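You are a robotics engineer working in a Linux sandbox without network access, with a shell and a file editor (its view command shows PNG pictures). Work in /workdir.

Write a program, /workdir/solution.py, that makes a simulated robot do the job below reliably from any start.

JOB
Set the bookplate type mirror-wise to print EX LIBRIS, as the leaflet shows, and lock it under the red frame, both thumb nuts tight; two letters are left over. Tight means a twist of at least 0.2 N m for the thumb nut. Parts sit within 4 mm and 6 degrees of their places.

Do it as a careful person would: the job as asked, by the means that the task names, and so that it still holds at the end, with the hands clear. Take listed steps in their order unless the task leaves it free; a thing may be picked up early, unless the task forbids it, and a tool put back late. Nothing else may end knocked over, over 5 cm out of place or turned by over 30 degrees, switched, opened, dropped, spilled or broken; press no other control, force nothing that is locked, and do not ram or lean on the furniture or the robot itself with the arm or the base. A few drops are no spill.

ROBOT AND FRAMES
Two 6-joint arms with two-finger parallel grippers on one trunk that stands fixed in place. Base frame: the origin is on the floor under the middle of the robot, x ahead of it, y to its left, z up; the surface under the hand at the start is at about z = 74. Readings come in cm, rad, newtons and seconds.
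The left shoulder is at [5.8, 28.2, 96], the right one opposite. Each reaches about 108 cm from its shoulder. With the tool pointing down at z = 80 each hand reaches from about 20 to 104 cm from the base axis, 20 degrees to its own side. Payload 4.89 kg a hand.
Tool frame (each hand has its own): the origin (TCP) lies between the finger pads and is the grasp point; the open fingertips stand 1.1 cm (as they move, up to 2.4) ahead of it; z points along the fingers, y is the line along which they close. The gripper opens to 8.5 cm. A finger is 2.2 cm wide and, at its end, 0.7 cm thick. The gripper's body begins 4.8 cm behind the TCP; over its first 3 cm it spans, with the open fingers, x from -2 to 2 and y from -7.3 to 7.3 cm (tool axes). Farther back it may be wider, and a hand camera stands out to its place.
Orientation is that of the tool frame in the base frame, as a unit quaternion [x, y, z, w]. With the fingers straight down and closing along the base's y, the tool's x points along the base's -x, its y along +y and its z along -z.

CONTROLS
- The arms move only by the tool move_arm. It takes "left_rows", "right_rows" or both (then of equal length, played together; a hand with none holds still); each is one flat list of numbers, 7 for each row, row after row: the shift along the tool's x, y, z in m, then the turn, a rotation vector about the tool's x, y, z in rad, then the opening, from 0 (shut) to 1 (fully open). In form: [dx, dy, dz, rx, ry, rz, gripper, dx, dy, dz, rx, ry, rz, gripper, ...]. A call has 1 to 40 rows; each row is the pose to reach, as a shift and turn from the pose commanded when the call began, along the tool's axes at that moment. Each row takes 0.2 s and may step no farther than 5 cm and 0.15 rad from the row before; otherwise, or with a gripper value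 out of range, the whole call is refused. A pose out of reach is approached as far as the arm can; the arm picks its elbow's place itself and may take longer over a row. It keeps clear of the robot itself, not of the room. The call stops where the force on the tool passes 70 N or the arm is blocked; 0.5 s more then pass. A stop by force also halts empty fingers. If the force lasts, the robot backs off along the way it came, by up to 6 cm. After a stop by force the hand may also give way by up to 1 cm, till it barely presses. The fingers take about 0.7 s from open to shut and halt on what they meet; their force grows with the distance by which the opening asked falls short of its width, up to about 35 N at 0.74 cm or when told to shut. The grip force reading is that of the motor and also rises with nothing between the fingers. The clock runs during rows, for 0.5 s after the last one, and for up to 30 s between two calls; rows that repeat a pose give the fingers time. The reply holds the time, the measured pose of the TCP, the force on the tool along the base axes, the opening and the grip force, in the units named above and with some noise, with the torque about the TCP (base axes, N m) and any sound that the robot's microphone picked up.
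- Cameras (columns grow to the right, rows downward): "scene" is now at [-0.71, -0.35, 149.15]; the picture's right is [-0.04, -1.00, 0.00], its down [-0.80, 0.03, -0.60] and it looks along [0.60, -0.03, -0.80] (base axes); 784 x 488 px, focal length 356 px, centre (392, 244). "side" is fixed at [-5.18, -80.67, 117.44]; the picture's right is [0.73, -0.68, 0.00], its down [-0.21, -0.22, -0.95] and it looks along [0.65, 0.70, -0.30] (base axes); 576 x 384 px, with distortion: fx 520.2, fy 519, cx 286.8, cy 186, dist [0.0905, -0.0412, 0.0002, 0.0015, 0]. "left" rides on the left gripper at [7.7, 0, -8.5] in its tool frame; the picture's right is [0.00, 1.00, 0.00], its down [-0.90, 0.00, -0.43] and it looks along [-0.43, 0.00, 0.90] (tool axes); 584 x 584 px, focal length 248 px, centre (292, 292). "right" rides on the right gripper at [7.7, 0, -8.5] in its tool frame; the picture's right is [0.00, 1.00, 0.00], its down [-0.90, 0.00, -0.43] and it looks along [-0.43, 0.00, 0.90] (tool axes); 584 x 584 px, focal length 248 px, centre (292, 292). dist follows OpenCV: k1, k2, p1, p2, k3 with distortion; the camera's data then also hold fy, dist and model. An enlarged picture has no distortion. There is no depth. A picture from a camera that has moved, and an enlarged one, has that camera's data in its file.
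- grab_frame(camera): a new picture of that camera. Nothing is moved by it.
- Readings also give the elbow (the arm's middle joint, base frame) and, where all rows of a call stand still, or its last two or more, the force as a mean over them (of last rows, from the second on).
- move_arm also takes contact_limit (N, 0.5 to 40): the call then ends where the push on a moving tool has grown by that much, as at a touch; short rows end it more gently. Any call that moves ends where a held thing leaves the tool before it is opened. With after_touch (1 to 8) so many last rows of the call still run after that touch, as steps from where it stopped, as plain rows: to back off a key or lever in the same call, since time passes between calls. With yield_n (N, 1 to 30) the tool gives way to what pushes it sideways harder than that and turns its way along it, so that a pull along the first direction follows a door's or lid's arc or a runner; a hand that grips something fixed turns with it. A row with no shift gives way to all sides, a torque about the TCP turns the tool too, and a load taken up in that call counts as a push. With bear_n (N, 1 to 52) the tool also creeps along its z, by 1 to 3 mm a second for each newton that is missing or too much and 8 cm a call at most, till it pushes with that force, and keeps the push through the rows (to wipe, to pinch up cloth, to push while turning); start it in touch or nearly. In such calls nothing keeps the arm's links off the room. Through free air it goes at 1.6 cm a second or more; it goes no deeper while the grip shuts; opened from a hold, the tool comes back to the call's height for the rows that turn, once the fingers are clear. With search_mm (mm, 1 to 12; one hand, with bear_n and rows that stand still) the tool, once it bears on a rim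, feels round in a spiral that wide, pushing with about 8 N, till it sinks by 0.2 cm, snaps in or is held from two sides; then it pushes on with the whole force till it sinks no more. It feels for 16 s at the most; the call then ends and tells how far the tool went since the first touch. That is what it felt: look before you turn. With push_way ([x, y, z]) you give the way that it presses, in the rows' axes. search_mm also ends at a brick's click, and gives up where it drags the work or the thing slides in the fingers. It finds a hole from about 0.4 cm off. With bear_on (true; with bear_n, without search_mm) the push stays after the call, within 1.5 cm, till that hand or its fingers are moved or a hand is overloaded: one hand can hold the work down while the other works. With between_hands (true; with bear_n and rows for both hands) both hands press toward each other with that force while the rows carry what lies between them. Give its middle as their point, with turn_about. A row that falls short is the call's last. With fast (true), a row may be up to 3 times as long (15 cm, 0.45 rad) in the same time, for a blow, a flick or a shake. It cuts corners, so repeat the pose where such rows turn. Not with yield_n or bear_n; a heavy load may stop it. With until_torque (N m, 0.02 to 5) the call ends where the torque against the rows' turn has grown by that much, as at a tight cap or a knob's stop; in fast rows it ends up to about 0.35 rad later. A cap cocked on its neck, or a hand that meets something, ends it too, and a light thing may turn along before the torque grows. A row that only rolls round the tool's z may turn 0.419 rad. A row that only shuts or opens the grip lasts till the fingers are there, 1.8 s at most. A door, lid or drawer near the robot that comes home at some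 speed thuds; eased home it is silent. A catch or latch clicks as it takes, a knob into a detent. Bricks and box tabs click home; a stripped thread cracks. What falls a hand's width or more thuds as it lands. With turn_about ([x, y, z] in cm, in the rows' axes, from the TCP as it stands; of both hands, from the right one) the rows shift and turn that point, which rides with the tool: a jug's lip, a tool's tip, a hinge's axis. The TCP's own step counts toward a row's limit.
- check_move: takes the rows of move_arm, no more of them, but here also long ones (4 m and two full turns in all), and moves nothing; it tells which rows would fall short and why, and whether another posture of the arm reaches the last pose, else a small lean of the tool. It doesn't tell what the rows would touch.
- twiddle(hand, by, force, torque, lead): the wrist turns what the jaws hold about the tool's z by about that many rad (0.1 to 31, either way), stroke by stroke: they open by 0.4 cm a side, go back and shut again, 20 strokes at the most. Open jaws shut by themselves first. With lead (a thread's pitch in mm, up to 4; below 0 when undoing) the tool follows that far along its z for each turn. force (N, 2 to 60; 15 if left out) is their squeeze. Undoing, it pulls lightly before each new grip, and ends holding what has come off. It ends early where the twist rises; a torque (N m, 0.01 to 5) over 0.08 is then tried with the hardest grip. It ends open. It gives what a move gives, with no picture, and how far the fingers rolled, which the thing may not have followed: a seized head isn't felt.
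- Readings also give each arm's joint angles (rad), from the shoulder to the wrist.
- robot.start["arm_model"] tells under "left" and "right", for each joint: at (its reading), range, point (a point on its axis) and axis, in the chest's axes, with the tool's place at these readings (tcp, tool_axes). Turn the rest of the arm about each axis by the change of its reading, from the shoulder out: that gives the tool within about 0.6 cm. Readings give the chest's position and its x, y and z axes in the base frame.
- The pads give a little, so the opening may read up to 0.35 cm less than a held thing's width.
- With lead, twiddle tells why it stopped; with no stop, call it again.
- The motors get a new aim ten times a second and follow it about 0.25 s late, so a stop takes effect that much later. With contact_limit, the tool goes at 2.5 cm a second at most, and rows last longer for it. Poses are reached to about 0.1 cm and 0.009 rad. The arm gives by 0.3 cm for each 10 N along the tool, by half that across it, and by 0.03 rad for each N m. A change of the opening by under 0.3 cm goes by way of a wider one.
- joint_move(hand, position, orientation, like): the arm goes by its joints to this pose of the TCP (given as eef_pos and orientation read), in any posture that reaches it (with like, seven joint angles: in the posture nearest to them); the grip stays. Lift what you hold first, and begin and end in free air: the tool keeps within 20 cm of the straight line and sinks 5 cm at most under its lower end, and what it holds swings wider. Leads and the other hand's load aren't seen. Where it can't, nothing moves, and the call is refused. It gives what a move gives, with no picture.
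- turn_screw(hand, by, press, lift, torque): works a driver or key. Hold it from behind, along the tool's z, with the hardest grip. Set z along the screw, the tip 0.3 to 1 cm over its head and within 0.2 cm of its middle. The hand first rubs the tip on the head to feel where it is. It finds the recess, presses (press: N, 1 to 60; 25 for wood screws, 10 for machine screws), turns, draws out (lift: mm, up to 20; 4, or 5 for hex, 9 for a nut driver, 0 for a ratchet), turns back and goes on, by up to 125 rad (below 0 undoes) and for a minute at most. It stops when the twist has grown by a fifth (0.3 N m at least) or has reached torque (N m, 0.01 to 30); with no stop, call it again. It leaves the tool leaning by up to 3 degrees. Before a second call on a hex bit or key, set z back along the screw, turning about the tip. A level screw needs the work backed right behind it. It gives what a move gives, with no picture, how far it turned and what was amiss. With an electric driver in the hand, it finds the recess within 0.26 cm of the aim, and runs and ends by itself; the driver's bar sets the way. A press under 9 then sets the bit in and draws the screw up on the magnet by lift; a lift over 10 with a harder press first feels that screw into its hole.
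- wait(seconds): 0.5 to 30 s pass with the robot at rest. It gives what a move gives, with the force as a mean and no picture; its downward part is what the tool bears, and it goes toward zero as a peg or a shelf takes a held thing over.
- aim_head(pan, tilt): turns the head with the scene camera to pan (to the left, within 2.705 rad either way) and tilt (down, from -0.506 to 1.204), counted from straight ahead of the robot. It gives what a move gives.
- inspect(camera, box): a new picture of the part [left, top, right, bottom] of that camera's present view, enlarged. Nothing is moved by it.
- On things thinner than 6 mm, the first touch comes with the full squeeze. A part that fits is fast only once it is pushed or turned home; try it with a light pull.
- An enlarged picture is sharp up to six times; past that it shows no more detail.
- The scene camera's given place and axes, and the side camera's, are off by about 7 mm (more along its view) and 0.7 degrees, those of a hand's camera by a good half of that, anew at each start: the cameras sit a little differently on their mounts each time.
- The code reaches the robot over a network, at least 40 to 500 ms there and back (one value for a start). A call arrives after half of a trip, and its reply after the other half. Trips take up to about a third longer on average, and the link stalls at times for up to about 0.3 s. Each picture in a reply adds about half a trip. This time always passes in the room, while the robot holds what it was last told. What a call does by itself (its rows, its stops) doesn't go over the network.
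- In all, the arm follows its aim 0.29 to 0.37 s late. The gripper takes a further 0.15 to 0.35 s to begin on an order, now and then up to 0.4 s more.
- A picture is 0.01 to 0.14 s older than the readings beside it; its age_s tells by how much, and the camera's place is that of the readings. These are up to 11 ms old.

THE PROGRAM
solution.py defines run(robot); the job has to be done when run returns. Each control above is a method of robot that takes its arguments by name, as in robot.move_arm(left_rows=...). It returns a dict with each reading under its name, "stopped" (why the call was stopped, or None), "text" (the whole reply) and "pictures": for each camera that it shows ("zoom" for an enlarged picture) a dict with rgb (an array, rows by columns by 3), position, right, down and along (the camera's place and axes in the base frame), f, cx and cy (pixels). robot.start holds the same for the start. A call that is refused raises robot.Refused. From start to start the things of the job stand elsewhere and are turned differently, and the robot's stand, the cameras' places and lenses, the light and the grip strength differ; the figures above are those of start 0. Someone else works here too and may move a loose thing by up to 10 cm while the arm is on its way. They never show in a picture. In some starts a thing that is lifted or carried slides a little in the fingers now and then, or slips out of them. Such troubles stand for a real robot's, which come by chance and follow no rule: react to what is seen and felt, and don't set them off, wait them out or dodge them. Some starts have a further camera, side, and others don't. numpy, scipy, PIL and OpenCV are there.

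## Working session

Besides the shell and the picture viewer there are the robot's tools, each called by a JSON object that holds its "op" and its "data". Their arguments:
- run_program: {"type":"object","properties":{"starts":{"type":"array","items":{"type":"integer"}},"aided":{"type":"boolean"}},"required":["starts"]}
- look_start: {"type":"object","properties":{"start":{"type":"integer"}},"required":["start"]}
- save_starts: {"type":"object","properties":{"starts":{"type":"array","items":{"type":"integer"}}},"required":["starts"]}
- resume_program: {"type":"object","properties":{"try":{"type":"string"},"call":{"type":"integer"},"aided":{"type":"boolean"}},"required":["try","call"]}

Start 0 reads:
t: 0.0
left_eef_pos: [53.19, 27.73, 108.24]
left_orientation: [0.0, 1.0, 0.0, 0.0]
left_force: [0.1, -1.0, 0.4]
left_moment: [0.0, -0.02, 0.02]
left_grip_width: 8.5
left_grasp_force: 0.1
left_joint angles: [0.017, -0.03, 0.0, 1.756, 1.726, 1.571, 0.017]
left_elbow: [4.74, 41.46, 138.33]
right_eef_pos: [53.16, -26.42, 106.44]
right_orientation: [0.0, 1.0, 0.0, 0.0]
right_force: [0.0, -0.1, 0.2]
right_moment: [-0.01, -0.02, -0.01]
right_grip_width: 8.51
right_grasp_force: 0.1
right_joint angles: [0.045, -0.014, 0.0, 1.785, 1.772, 1.571, 0.045]
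right_elbow: [5.24, -41.2, 138.52]
chest position: [-0.02, 0.0, 96.0]
chest axes: [[1.0, 0.0, 0.0], [0.0, 1.0, 0.0], [0.0, 0.0, 1.0]]
head pan, tilt: [-0.044, 0.927]
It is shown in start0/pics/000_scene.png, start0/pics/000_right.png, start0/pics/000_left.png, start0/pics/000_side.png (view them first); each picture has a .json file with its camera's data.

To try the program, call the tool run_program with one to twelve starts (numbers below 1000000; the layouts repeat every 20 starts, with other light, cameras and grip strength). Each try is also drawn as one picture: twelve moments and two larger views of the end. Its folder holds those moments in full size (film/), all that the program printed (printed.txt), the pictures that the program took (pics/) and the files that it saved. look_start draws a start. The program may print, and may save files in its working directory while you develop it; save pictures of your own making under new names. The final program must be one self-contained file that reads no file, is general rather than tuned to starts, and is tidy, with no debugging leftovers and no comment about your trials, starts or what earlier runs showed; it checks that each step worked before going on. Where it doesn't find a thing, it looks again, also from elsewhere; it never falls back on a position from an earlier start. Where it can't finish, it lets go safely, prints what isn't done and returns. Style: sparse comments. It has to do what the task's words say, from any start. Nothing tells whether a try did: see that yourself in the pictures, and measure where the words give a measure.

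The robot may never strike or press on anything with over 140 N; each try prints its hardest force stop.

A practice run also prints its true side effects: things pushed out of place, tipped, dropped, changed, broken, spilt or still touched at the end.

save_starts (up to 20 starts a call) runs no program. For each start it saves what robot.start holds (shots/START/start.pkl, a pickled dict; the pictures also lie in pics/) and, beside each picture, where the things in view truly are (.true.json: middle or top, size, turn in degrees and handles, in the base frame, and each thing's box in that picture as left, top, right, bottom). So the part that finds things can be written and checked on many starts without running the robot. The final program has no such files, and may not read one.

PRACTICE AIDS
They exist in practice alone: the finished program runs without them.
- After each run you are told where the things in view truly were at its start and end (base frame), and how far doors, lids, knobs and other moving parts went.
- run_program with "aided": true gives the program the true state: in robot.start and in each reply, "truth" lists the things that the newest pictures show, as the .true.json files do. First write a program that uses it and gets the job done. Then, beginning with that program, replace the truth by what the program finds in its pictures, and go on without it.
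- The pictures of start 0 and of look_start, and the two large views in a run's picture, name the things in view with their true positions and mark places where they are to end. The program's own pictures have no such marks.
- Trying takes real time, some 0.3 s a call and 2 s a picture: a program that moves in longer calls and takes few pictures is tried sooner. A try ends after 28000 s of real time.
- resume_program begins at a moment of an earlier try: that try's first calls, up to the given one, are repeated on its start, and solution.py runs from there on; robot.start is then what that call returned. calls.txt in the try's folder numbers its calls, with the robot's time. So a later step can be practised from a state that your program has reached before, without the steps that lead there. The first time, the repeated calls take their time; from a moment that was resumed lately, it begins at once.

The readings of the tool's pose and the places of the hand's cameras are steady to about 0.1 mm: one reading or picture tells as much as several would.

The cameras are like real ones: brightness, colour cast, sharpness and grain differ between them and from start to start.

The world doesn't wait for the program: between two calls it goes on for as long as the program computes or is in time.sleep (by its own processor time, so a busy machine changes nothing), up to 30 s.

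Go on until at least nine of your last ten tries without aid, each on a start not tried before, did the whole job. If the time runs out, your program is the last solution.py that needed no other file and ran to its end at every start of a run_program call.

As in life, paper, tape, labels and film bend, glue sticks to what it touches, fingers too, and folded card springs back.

```bash
cd /workdir; ls -laR . | head -50; cat start0/pics/*.json; nproc; python3 -c "import cv2, scipy, numpy; print(cv2.__version__, scipy.__version__, numpy.__version__)"
```

```text
.:
total 16
drwxr-xr-x  4 agent agent 4096 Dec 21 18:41 .
drwxr-xr-x 22 root  root  4096 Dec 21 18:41 ..
drwxr-xr-x  2 agent agent 4096 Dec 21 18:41 pics
drwxr-xr-x  3 agent agent 4096 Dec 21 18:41 start0

./pics:
total 8
drwxr-xr-x 2 agent agent 4096 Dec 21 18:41 .
drwxr-xr-x 4 agent agent 4096 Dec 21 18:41 ..

./start0:
total 12
drwxr-xr-x 3 agent agent 4096 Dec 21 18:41 .
drwxr-xr-x 4 agent agent 4096 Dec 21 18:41 ..
drwxr-xr-x 2 agent agent 4096 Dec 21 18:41 pics

./start0/pics:
total 1572
drwxr-xr-x 2 agent agent   4096 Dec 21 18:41 .
drwxr-xr-x 3 agent agent   4096 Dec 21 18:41 ..
-rw-r--r-- 1 agent agent    193 Jan  1  1970 000_left.json
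-rw-r--r-- 1 agent agent 413173 Jan  1  1970 000_left.png
-rw-r--r-- 1 agent agent    194 Jan  1  1970 000_right.json
-rw-r--r-- 1 agent agent 408461 Jan  1  1970 000_right.png
-rw-r--r-- 1 agent agent    196 Jan  1  1970 000_scene.json
-rw-r--r-- 1 agent agent 469069 Jan  1  1970 000_scene.png
-rw-r--r-- 1 agent agent    271 Jan  1  1970 000_side.json
-rw-r--r-- 1 agent agent 289271 Jan  1  1970 000_side.png
{"position": [45.55, 27.83, 116.64], "right": [0.0006, 1.0, 0.0005], "down": [0.9031, -0.0008, 0.4293], "along": [0.4293, 0.0002, -0.9031], "f": 248.4, "cx": 292.0, "cy": 292.0, "age_s": 0.047}{"position": [45.34, -26.51, 114.93], "right": [0.0006, 1.0, 0.0006], "down": [0.9033, -0.0008, 0.4292], "along": [0.4292, 0.0003, -0.9033], "f": 248.4, "cx": 292.0, "cy": 292.0, "age_s": 0.024}{"position": [-0.71, -0.35, 149.15], "right": [-0.0436, -0.999, 0.0], "down": [-0.7986, 0.0348, -0.6009], "along": [0.6003, -0.0262, -0.7993], "f": 356.2, "cx": 392.0, "cy": 244.0, "age_s": 0.038}{"position": [-5.18, -80.67, 117.44], "right": [0.7335, -0.6797, 0.0], "down": [-0.206, -0.2223, -0.953], "along": [0.6477, 0.699, -0.303], "f": 520.2, "cx": 286.8, "cy": 186.0, "fy": 519.0, "dist": [0.0905, -0.0412, 0.0002, 0.0015, 0], "model": "radial", "age_s": 0.041}2
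4.12.0 1.16.1 2.3.5
```

View /workdir/start0/pics/000_scene.png

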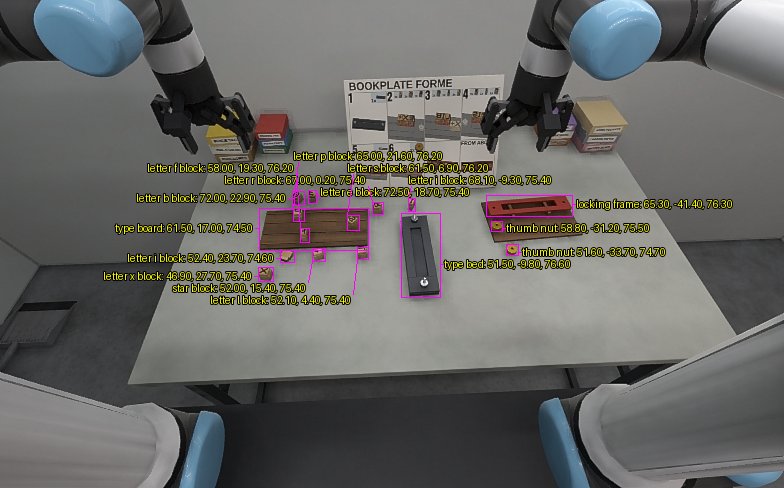

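View /workdir/start0/pics/000_right.png

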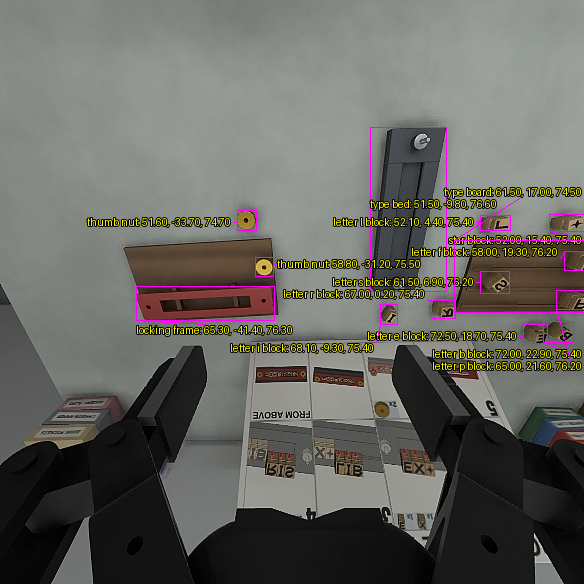

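View /workdir/start0/pics/000_left.png

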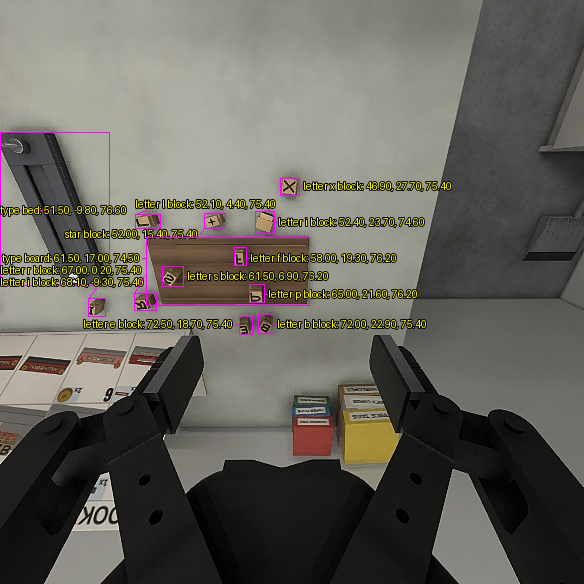

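View /workdir/start0/pics/000_side.png

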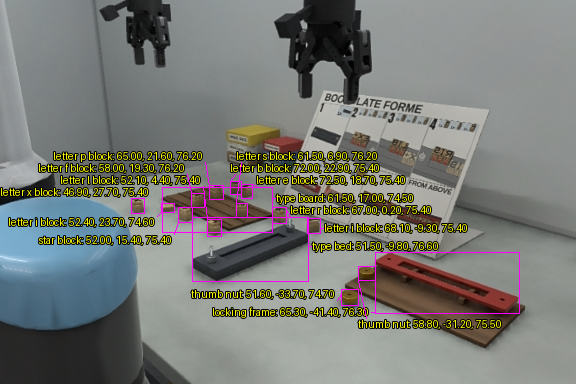

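{"op": "save_starts", "data": {"starts": [0,1,2,3,4,5,6,7,8,9,10,11,12,13,14,15,16,17,18,19]}}

```text
shots/0: start.pkl, pics/000_scene.true.json, pics/000_right.true.json, pics/000_left.true.json, pics/000_side.true.json
shots/1: start.pkl, pics/000_scene.true.json, pics/000_right.true.json, pics/000_left.true.json, pics/000_side.true.json
shots/2: start.pkl, pics/000_scene.true.json, pics/000_right.true.json, pics/000_left.true.json, pics/000_side.true.json
shots/3: start.pkl, pics/000_scene.true.json, pics/000_right.true.json, pics/000_left.true.json, pics/000_side.true.json
shots/4: start.pkl, pics/000_scene.true.json, pics/000_right.true.json, pics/000_left.true.json, pics/000_side.true.json
shots/5: start.pkl, pics/000_scene.true.json, pics/000_right.true.json, pics/000_left.true.json, pics/000_side.true.json
shots/6: start.pkl, pics/000_scene.true.json, pics/000_right.true.json, pics/000_left.true.json, pics/000_side.true.json
shots/7: start.pkl, pics/000_scene.true.json, pics/000_right.true.json, pics/000_left.true.json, pics/000_side.true.json
shots/8: start.pkl, pics/000_scene.true.json, pics/000_right.true.json, pics/000_left.true.json, pics/000_side.true.json
shots/9: start.pkl, pics/000_scene.true.json, pics/000_right.true.json, pics/000_left.true.json, pics/000_side.true.json
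shots/10: start.pkl, pics/000_scene.true.json, pics/000_right.true.json, pics/000_left.true.json, pics/000_side.true.json
shots/11: start.pkl, pics/000_scene.true.json, pics/000_right.true.json, pics/000_left.true.json, pics/000_side.true.json
shots/12: start.pkl, pics/000_scene.true.json, pics/000_right.true.json, pics/000_left.true.json, pics/000_side.true.json
shots/13: start.pkl, pics/000_scene.true.json, pics/000_right.true.json, pics/000_left.true.json, pics/000_side.true.json
shots/14: start.pkl, pics/000_scene.true.json, pics/000_right.true.json, pics/000_left.true.json, pics/000_side.true.json
shots/15: start.pkl, pics/000_scene.true.json, pics/000_right.true.json, pics/000_left.true.json, pics/000_side.true.json
shots/16: start.pkl, pics/000_scene.true.json, pics/000_right.true.json, pics/000_left.true.json, pics/000_side.true.json
shots/17: start.pkl, pics/000_scene.true.json, pics/000_right.true.json, pics/000_left.true.json, pics/000_side.true.json
shots/18: start.pkl, pics/000_scene.true.json, pics/000_right.true.json, pics/000_left.true.json, pics/000_side.true.json
shots/19: start.pkl, pics/000_scene.true.json, pics/000_right.true.json, pics/000_left.true.json, pics/000_side.true.json
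```

```bash
cd /workdir; cat > solution.py <<'EOF'
import numpy as np
from PIL import Image
def run(robot):
    print({k:(v if k not in('pictures',) else list(v)) for k,v in robot.start.items()})
    for i,box in enumerate([[335,65,515,200],[340,75,425,145],[420,70,510,145],[340,130,425,195],[420,130,510,195],[385,195,460,305],[250,185,400,290],[470,185,590,265]]):
        r=robot.inspect(camera="scene",box=box)
        z=r["pictures"]["zoom"]
        print(z["rgb"].shape,{k:v for k,v in z.items() if k!='rgb'})
    print(r["text"])
EOF
```

```text
(no output)
```

{"op": "run_program", "data": {"starts": [0], "aided": true}}

```text
start 0: the program ran to its end; ended at 1 s after 8 calls; force stops 0; side effects: none; picture: runs/002_start0/film.png
truly, at the start (base frame, cm): type bed middle [51.5, -9.8, 76.6], turned -178.0 degrees; letter e block middle [72.5, 18.7, 75.4], turned 99.0 degrees; letter x block middle [46.9, 27.7, 75.4], turned -7.0 degrees; star block middle [52.0, 15.4, 75.4], turned 14.0 degrees; letter l block middle [52.1, 4.4, 75.4], turned 6.0 degrees; letter i block middle [68.1, -9.3, 75.4], turned -115.0 degrees; letter b block middle [72.0, 22.9, 75.4], turned 59.0 degrees; letter r block middle [67.0, 0.2, 75.4], turned 5.0 degrees; letter i block middle [52.4, 23.7, 74.6], turned 146.0 degrees; letter s block middle [61.5, 6.9, 76.2], turned -131.0 degrees; locking frame middle [65.3, -41.4, 76.3], turned -87.0 degrees; thumb nut middle [51.6, -33.7, 74.7], turned -151.0 degrees; thumb nut middle [58.8, -31.2, 75.5], turned 45.0 degrees; letter f block middle [58.0, 19.3, 76.2], turned -90.0 degrees; letter p block middle [65.0, 21.6, 76.2], turned -90.0 degrees; type board middle [61.5, 17.0, 74.5], turned -90.0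 degrees
truly, at the end (base frame, cm): type bed middle [51.5, -9.8, 76.6], turned -178.0 degrees; letter e block middle [72.5, 18.7, 75.4], turned 99.0 degrees; letter x block middle [46.9, 27.7, 75.4], turned -7.0 degrees; star block middle [52.0, 15.4, 75.4], turned 14.0 degrees; letter l block middle [52.1, 4.4, 75.4], turned 6.0 degrees; letter i block middle [68.1, -9.3, 75.4], turned -115.0 degrees; letter b block middle [72.0, 22.9, 75.4], turned 59.0 degrees; letter r block middle [67.0, 0.2, 75.4], turned 5.0 degrees; letter i block middle [52.4, 23.7, 74.6], turned 146.0 degrees; letter s block middle [61.5, 6.9, 76.2], turned -131.0 degrees; locking frame middle [65.3, -41.4, 76.3], turned -87.0 degrees; thumb nut middle [51.6, -33.7, 74.7], turned -151.0 degrees; thumb nut middle [58.8, -31.2, 75.5], turned 45.0 degrees; letter f block middle [58.0, 19.3, 76.2], turned -90.0 degrees; letter p block middle [65.0, 21.6, 76.2], turned -90.0 degrees; type board middle [61.5, 17.0, 74.5], turned -90.0 degrees
8.21, 0.0], [5.37, -28.21, 0.0], [5.38, -41.33, 42.5], [43.75, -39.58, 34.66], [43.18, -26.9, 34.66], [53.17, -26.44, 24.66]], 'axis': [[0.0, 0.0, 1.0], [-0.0454, 0.999, 0.0], [0.0, 0.0, 0.0], [-0.0454, 0.999, 0.0], [0.0454, -0.999, 0.0], [-0.999, -0.0454, -0.0001], [0.0001, 0.0, -1.0]], 'slides': [False, False, False, False, False, False, False], 'tcp': [53.17, -26.44, 10.45], 'tool_axes': [[-1.0, 0.0, -0.0001], [0.0, 1.0, 0.0], [0.0001, 0.0, -1.0]]}}}
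(488, 784, 3) {'position': array([ -0.71,  -0.35, 149.15]), 'right': array([-0.0436, -0.999 ,  0.    ]), 'down': array([-0.7986,  0.0348, -0.6009]), 'along': array([ 0.6003, -0.0262, -0.7993]), 'f': 1287.7, 'cx': 272.7, 'cy': 647.1, 'age_s': 0.025}
(488, 784, 3) {'position': array([ -0.71,  -0.35, 149.15]), 'right': array([-0.0436, -0.999 ,  0.    ]), 'down': array([-0.7986,  0.0348, -0.6009]), 'along': array([ 0.6003, -0.0262, -0.7993]), 'f': 2483.4, 'cx': 458.2, 'cy': 1178.2, 'age_s': 0.025}
(488, 784, 3) {'position': array([ -0.71,  -0.35, 149.15]), 'right': array([-0.0436, -0.999 ,  0.    ]), 'down': array([-0.7986,  0.0348, -0.6009]), 'along': array([ 0.6003, -0.0262, -0.7993]), 'f': 2317.8, 'cx': -83.0, 'cy': 1132.2, 'age_s': 0.048}
(488, 784, 3) {'position': array([ -0.71,  -0.35, 149.15]), 'right': array([-0.0436, -0.999 ,  0.    ]), 'down': array([-0.7986,  0.0348, -0.6009]), 'along': array([ 0.6003, -0.0262, -0.7993]), 'f': 2674.4, 'cx': 463.3, 'cy': 855.9, 'age_s': 0.048}
(488, 784, 3) {'position': array([ -0.71,  -0.35, 149.15]), 'right': array([-0.0436, -0.999 ,  0.    ]), 'down': array([-0.7986,  0.0348, -0.6009]), 'along': array([ 0.6003, -0.0262, -0.7993]), 'f': 2674.4, 'cx': -156.1, 'cy': 855.9, 'age_s': 0.024}
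(488, 784, 3) {'position': array([ -0.71,  -0.35, 149.15]), 'right': array([-0.0436, -0.999 ,  0.    ]), 'down': array([-0.7986,  0.0348, -0.6009]), 'along': array([ 0.6003, -0.0262, -0.7993]), 'f': 1580.3, 'cx': 256.7, 'cy': 217.4, 'age_s': 0.047}
(488, 784, 3) {'position': array([ -0.71,  -0.35, 149.15]), 'right': array([-0.0436, -0.999 ,  0.    ]), 'down': array([-0.7986,  0.0348, -0.6009]), 'along': array([ 0.6003, -0.0262, -0.7993]), 'f': 1655.6, 'cx': 703.4, 'cy': 274.2, 'age_s': 0.024}
(488, 784, 3) {'position': array([ -0.71,  -0.35, 149.15]), 'right': array([-0.0436, -0.999 ,  0.    ]), 'down': array([-0.7986,  0.0348, -0.6009]), 'along': array([ 0.6003, -0.0262, -0.7993]), 'f': 2173.0, 'cx': -449.8, 'cy': 359.9, 'age_s': 0.023}
6.10 times; it has an f, cx and cy of its own
```

```bash
cd /workdir; ls -R runs/002_start0 | head -60; cat runs/002_start0/printed.txt | head -c 9000; echo; cat shots/0/pics/000_scene.true.json
```

```text
runs/002_start0:
calls.txt
film
film.png
pics
printed.txt
solution.py

runs/002_start0/film:
00_0s.png
01_0s.png
02_0s.png
03_0s.png
04_0s.png
05_0s.png
06_1s.png
07_1s.png
08_1s.png
09_1s.png
10_1s.png
11_1s.png

runs/002_start0/pics:
000_left.json
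000_left.png
000_right.json
000_right.png
000_scene.json
000_scene.png
000_side.json
000_side.png
001_zoom.json
001_zoom.png
002_zoom.json
002_zoom.png
003_zoom.json
003_zoom.png
004_zoom.json
004_zoom.png
005_zoom.json
005_zoom.png
006_zoom.json
006_zoom.png
007_zoom.json
007_zoom.png
008_zoom.json
008_zoom.png
{'stopped': None, 'text': 't: 0.0\nleft_eef_pos: [53.19, 27.73, 108.24]\nleft_orientation: [0.0, 1.0, 0.0, 0.0]\nleft_force: [0.1, -1.0, 0.4]\nleft_moment: [0.0, -0.02, 0.02]\nleft_grip_width: 8.5\nleft_grasp_force: 0.1\nleft_joint angles: [0.017, -0.03, 0.0, 1.756, 1.726, 1.571, 0.017]\nleft_elbow: [4.74, 41.46, 138.33]\nright_eef_pos: [53.16, -26.42, 106.44]\nright_orientation: [0.0, 1.0, 0.0, 0.0]\nright_force: [0.0, -0.1, 0.2]\nright_moment: [-0.01, -0.02, -0.01]\nright_grip_width: 8.51\nright_grasp_force: 0.1\nright_joint angles: [0.045, -0.014, 0.0, 1.785, 1.772, 1.571, 0.045]\nright_elbow: [5.24, -41.2, 138.52]\nchest position: [-0.02, 0.0, 96.0]\nchest axes: [[1.0, 0.0, 0.0], [0.0, 1.0, 0.0], [0.0, 0.0, 1.0]]\nhead pan, tilt: [-0.044, 0.927]', 't': 0.0, 'left_eef_pos': [53.19, 27.73, 108.24], 'left_orientation': [0.0, 1.0, 0.0, 0.0], 'left_force': [0.1, -1.0, 0.4], 'left_moment': [0.0, -0.02, 0.02], 'left_grip_width': 8.5, 'left_grasp_force': 0.1, 'left_joint angles': [0.017, -0.03, 0.0, 1.756, 1.726, 1.571, 0.017], 'left_elbow': [4.74, 41.46, 138.33], 'right_eef_pos': [53.16, -26.42, 106.44], 'right_orientation': [0.0, 1.0, 0.0, 0.0], 'right_force': [0.0, -0.1, 0.2], 'right_moment': [-0.01, -0.02, -0.01], 'right_grip_width': 8.51, 'right_grasp_force': 0.1, 'right_joint angles': [0.045, -0.014, 0.0, 1.785, 1.772, 1.571, 0.045], 'right_elbow': [5.24, -41.2, 138.52], 'chest position': [-0.02, 0.0, 96.0], 'chest axes': [[1.0, 0.0, 0.0], [0.0, 1.0, 0.0], [0.0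, 0.0, 1.0]], 'head pan, tilt': [-0.044, 0.927], 'truth': [{'name': 'type bed', 'centre': [51.5, -9.8, 76.6], 'size': [23.2, 7.0, 5.1], 'yaw': -178.0, 'tilt': 0, 'foot_top_z': [74.0, 79.1]}, {'name': 'letter e block', 'centre': [72.5, 18.7, 75.4], 'size': [1.7, 2.6, 2.9], 'yaw': 99.0, 'tilt': 0, 'foot_top_z': [74.0, 76.9]}, {'name': 'letter x block', 'centre': [46.9, 27.7, 75.4], 'size': [2.1, 2.6, 2.9], 'yaw': -7.0, 'tilt': 0, 'foot_top_z': [74.0, 76.9]}, {'name': 'star block', 'centre': [52.0, 15.4, 75.4], 'size': [1.5, 2.6, 2.9], 'yaw': 14.0, 'tilt': 0, 'foot_top_z': [74.0, 76.9]}, {'name': 'letter l block', 'centre': [52.1, 4.4, 75.4], 'size': [1.6, 2.6, 2.9], 'yaw': 6.0, 'tilt': 0, 'foot_top_z': [74.0, 76.9]}, {'name': 'letter i block', 'centre': [68.1, -9.3, 75.4], 'size': [1.2, 2.6, 2.9], 'yaw': -115.0, 'tilt': 0, 'foot_top_z': [74.0, 76.9]}, {'name': 'letter b block', 'centre': [72.0, 22.9, 75.4], 'size': [1.9, 2.6, 2.9], 'yaw': 59.0, 'tilt': 0, 'foot_top_z': [74.0, 76.9]}, {'name': 'letter r block', 'centre': [67.0, 0.2, 75.4], 'size': [2.0, 2.6, 2.9], 'yaw': 5.0, 'tilt': 0, 'foot_top_z': [74.0, 76.9]}, {'name': 'letter i block', 'centre': [52.4, 23.7, 74.6], 'size': [1.2, 2.6, 2.9], 'yaw': 146.0, 'tilt': 90, 'foot_top_z': [74.0, 75.2]}, {'name': 'letter s block', 'centre': [61.5, 6.9, 76.2], 'size': [1.8, 2.6, 2.9], 'yaw': -131.0, 'tilt': 0, 'foot_top_z': [74.8, 77.7]}, {'name': 'locking frame', 'centre': [65.3, -41.4, 76.3], 'size': [22.8, 5.0, 0.6], 'yaw': -87.0, 'tilt': 0, 'foot_top_z': [76.0, 76.6]}, {'name': 'thumb nut', 'centre': [51.6, -33.7, 74.7], 'size': [2.8, 2.8, 1.5], 'yaw': -151.0, 'tilt': 0, 'foot_top_z': [74.0, 75.5]}, {'name': 'thumb nut', 'centre': [58.8, -31.2, 75.5], 'size': [2.8, 2.8, 1.5], 'yaw': 45.0, 'tilt': 0, 'foot_top_z': [74.8, 76.3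]}, {'name': 'letter f block', 'centre': [58.0, 19.3, 76.2], 'size': [1.4, 2.6, 2.9], 'yaw': -90.0, 'tilt': 0, 'foot_top_z': [74.8, 77.7]}, {'name': 'letter p block', 'centre': [65.0, 21.6, 76.2], 'size': [2.2, 2.6, 2.9], 'yaw': -90.0, 'tilt': 0, 'foot_top_z': [74.8, 77.7]}, {'name': 'type board', 'centre': [61.5, 17.0, 74.5], 'size': [28.0, 13.0, 1.1], 'yaw': -90.0, 'tilt': 0, 'foot_top_z': [74.0, 75.1]}], 'pictures': ['scene', 'right', 'left', 'side'], 'arm_model': {'left': {'at': [0.01798, -0.03037, 0.0, 1.7558, 1.72526, 1.5708, 0.01798], 'range': [[-2.96706, 2.96706], [-1.65806, 1.95477], [0.0, 0.0], [0.03491, 2.86234], [-1.15192, 4.76475], [-2.96706, 2.96706], [-3.05433, 3.05433]], 'point': [[6.0, 42.0, 0.0], [5.75, 28.2, 0.0], [5.75, 28.2, 0.0], [4.7, 41.32, 42.48], [43.42, 40.63, 36.45], [43.19, 27.93, 36.45], [53.19, 27.75, 26.45]], 'axis': [[0.0, 0.0, -1.0], [0.0179, 0.9998, 0.0], [0.0, 0.0, 0.0], [0.0179, 0.9998, 0.0], [-0.0179, -0.9998, 0.0], [0.9998, -0.0179, -0.0001], [0.0001, 0.0001, 1.0]], 'slides': [False, False, False, False, False, False, False], 'tcp': [53.19, 27.75, 12.24], 'tool_axes': [[-1.0, 0.0, 0.0001], [0.0, 1.0, -0.0001], [-0.0001, -0.0001, -1.0]]}, 'right': {'at': [0.04538, -0.01379, 0.0, 1.786, 1.77221, 1.5708, 0.04538], 'range': [[-2.96706, 2.96706], [-1.65806, 1.95477], [0.0, 0.0], [0.03491, 2.86234], [-1.15192, 4.76475], [-2.96706, 2.96706], [-3.05433, 3.05433]], 'point': [[6.0, -42.0, 0.0], [5.37, -28.21, 0.0], [5.37, -28.21, 0.0], [5.38, -41.33, 42.5], [43.75, -39.58, 34.66], [43.18, -26.9, 34.66], [53.17, -26.44, 24.66]], 'axis': [[0.0, 0.0, 1.0], [-0.0454, 0.999, 0.0], [0.0, 0.0, 0.0], [-0.0454, 0.999, 0.0], [0.0454, -0.999, 0.0], [-0.999, -0.0454, -0.0001], [0.0001, 0.0, -1.0]], 'slides': [False, False, False, False, False, False, False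], 'tcp': [53.17, -26.44, 10.45], 'tool_axes': [[-1.0, 0.0, -0.0001], [0.0, 1.0, 0.0], [0.0001, 0.0, -1.0]]}}}
(488, 784, 3) {'position': array([ -0.71,  -0.35, 149.15]), 'right': array([-0.0436, -0.999 ,  0.    ]), 'down': array([-0.7986,  0.0348, -0.6009]), 'along': array([ 0.6003, -0.0262, -0.7993]), 'f': 1287.7, 'cx': 272.7, 'cy': 647.1, 'age_s': 0.025}
(488, 784, 3) {'position': array([ -0.71,  -0.35, 149.15]), 'right': array([-0.0436, -0.999 ,  0.    ]), 'down': array([-0.7986,  0.0348, -0.6009]), 'along': array([ 0.6003, -0.0262, -0.7993]), 'f': 2483.4, 'cx': 458.2, 'cy': 1178.2, 'age_s': 0.025}
(488, 784, 3) {'position': array([ -0.71,  -0.35, 149.15]), 'right': array([-0.0436, -0.999 ,  0.    ]), 'down': array([-0.7986,  0.0348, -0.6009]), 'along': array([ 0.6003, -0.0262, -0.7993]), 'f': 2317.8, 'cx': -83.0, 'cy': 1132.2, 'age_s': 0.048}
(488, 784, 3) {'position': array([ -0.71,  -0.35, 149.15]), 'right': array([-0.0436, -0.999 ,  0.    ]), 'down': array([-0.7986,  0.0348, -0.6009]), 'along': array([ 0.6003, -0.0262, -0.7993]), 'f': 2674.4, 'cx': 463.3, 'cy': 855.9, 'age_s': 0.048}
(488, 784, 3) {'position': array([ -0.71,  -0.35, 149.15]), 'right': array([-0.0436, -0.999 ,  0.    ]), 'down': array([-0.7986,  0.0348, -0.6009]), 'along': array([ 0.6003, -0.0262, -0.7993]), 'f': 2674.4, 'cx': -156.1, 'cy': 855.9, 'age_s': 0.024}
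(488, 784, 3) {'position': array([ -0.71,  -0.35, 149.15]), 'right': array([-0.0436, -0.999 ,  0.    ]), 'down': array([-0.7986,  0.0348, -0.6009]), 'along': array([ 0.6003, -0.0262, -0.7993]), 'f': 1580.3, 'cx': 256.7, 'cy': 217.4, 'age_s': 0.047}
(488, 784, 3) {'position': array([ -0.71,  -0.35, 149.15]), 'right': array([-0.0436, -0.999 ,  0.    ]), 'down': array([-0.7986,  0.0348, -0.6009]), 'along': array([ 0.6003, -0.0262, -0.7993]), 'f': 1655.6, 'cx': 703.4, 'cy': 274.2, 'age_s': 0.024}
(488, 784, 3) {'position': array([ -0.71,  -0.35, 149.15]), 'right': array([-0.0436, -0.999 ,  0.    ]), 'down': array([-0.7986,  0.0348, -0.6009]), 'along': array([ 0.6003, -0.0262, -0.7993]), 'f': 2173.0, 'cx': -449.8, 'cy': 359.9, 'age_s': 0.023}
6.10 times; it has an f, cx and cy of its own

{"time_s": 0.0, "things": [{"name": "type bed", "centre": [51.5, -9.8, 76.6], "size": [23.2, 7.0, 5.1], "yaw": -178.0, "tilt": 0, "foot_top_z": [74.0, 79.1], "box": [401, 213, 440, 297]}, {"name": "letter e block", "centre": [72.5, 18.7, 75.4], "size": [1.7, 2.6, 2.9], "yaw": 99.0, "tilt": 0, "foot_top_z": [74.0, 76.9], "box": [308, 190, 316, 203]}, {"name": "letter x block", "centre": [46.9, 27.7, 75.4], "size": [2.1, 2.6, 2.9], "yaw": -7.0, "tilt": 0, "foot_top_z": [74.0, 76.9], "box": [258, 267, 273, 281]}, {"name": "star block", "centre": [52.0, 15.4, 75.4], "size": [1.5, 2.6, 2.9], "yaw": 14.0, "tilt": 0, "foot_top_z": [74.0, 76.9], "box": [312, 248, 325, 261]}, {"name": "letter l block", "centre": [52.1, 4.4, 75.4], "size": [1.6, 2.6, 2.9], "yaw": 6.0, "tilt": 0, "foot_top_z": [74.0, 76.9], "box": [357, 247, 368, 259]}, {"name": "letter i block", "centre": [68.1, -9.3, 75.4], "size": [1.2, 2.6, 2.9], "yaw": -115.0, "tilt": 0, "foot_top_z": [74.0, 76.9], "box": [408, 198, 415, 211]}, {"name":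 "letter b block", "centre": [72.0, 22.9, 75.4], "size": [1.9, 2.6, 2.9], "yaw": 59.0, "tilt": 0, "foot_top_z": [74.0, 76.9], "box": [292, 191, 304, 205]}, {"name": "letter r block", "centre": [67.0, 0.2, 75.4], "size": [2.0, 2.6, 2.9], "yaw": 5.0, "tilt": 0, "foot_top_z": [74.0, 76.9], "box": [372, 202, 383, 214]}, {"name": "letter i block", "centre": [52.4, 23.7, 74.6], "size": [1.2, 2.6, 2.9], "yaw": 146.0, "tilt": 90, "foot_top_z": [74.0, 75.2], "box": [280, 250, 294, 262]}, {"name": "letter s block", "centre": [61.5, 6.9, 76.2], "size": [1.8, 2.6, 2.9], "yaw": -131.0, "tilt": 0, "foot_top_z": [74.8, 77.7], "box": [347, 215, 359, 230]}, {"name": "locking frame", "centre": [65.3, -41.4, 76.3], "size": [22.8, 5.0, 0.6], "yaw": -87.0, "tilt": 0, "foot_top_z": [76.0, 76.6], "box": [486, 195, 572, 216]}, {"name": "thumb nut", "centre": [51.6, -33.7, 74.7], "size": [2.8, 2.8, 1.5], "yaw": -151.0, "tilt": 0, "foot_top_z": [74.0, 75.5], "box": [506, 244, 518, 255]}, {"name": "thumb nut", "centre": [58.8, -31.2, 75.5], "size": [2.8, 2.8, 1.5], "yaw": 45.0, "tilt": 0, "foot_top_z": [74.8, 76.3], "box": [491, 221, 502, 231]}, {"name": "letter f block", "centre": [58.0, 19.3, 76.2], "size": [1.4, 2.6, 2.9], "yaw": -90.0, "tilt": 0, "foot_top_z": [74.8, 77.7], "box": [300, 228, 309, 242]}, {"name": "letter p block", "centre": [65.0, 21.6, 76.2], "size": [2.2, 2.6, 2.9], "yaw": -90.0, "tilt": 0, "foot_top_z": [74.8, 77.7], "box": [293, 208, 304, 221]}, {"name": "type board", "centre": [61.5, 17.0, 74.5], "size": [28.0, 13.0, 1.1], "yaw": -90.0, "tilt": 0, "foot_top_z": [74.0, 75.1], "box": [259, 208, 368, 250]}]}
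```

View /workdir/runs/002_start0/pics/001_zoom.png

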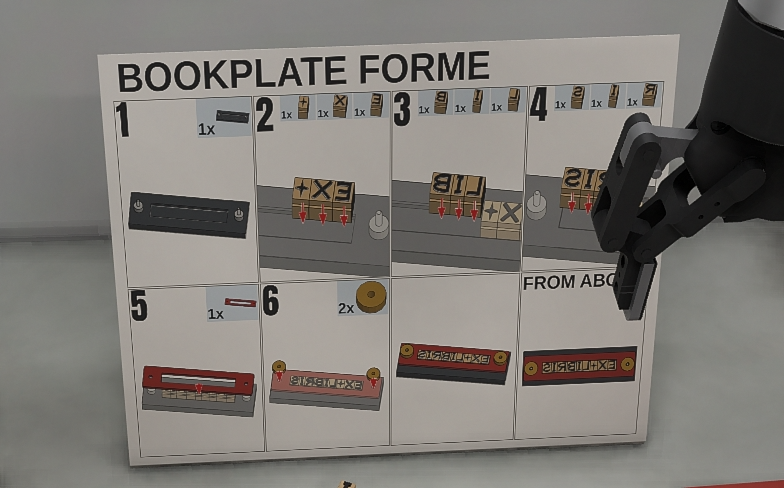

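View /workdir/runs/002_start0/pics/002_zoom.png

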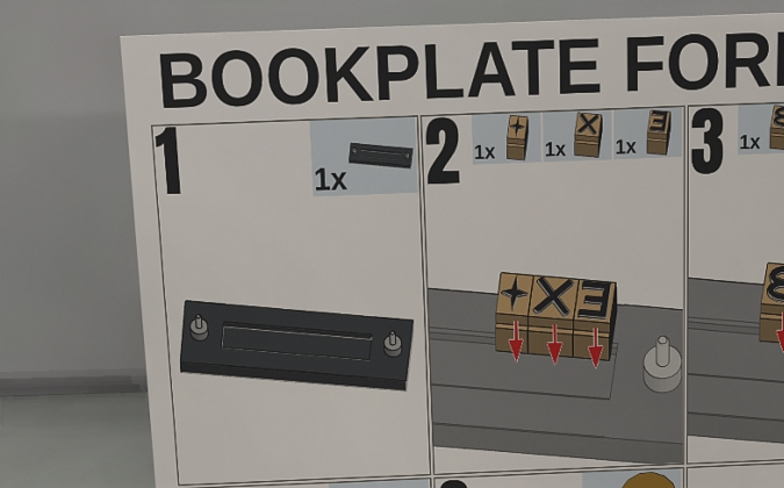

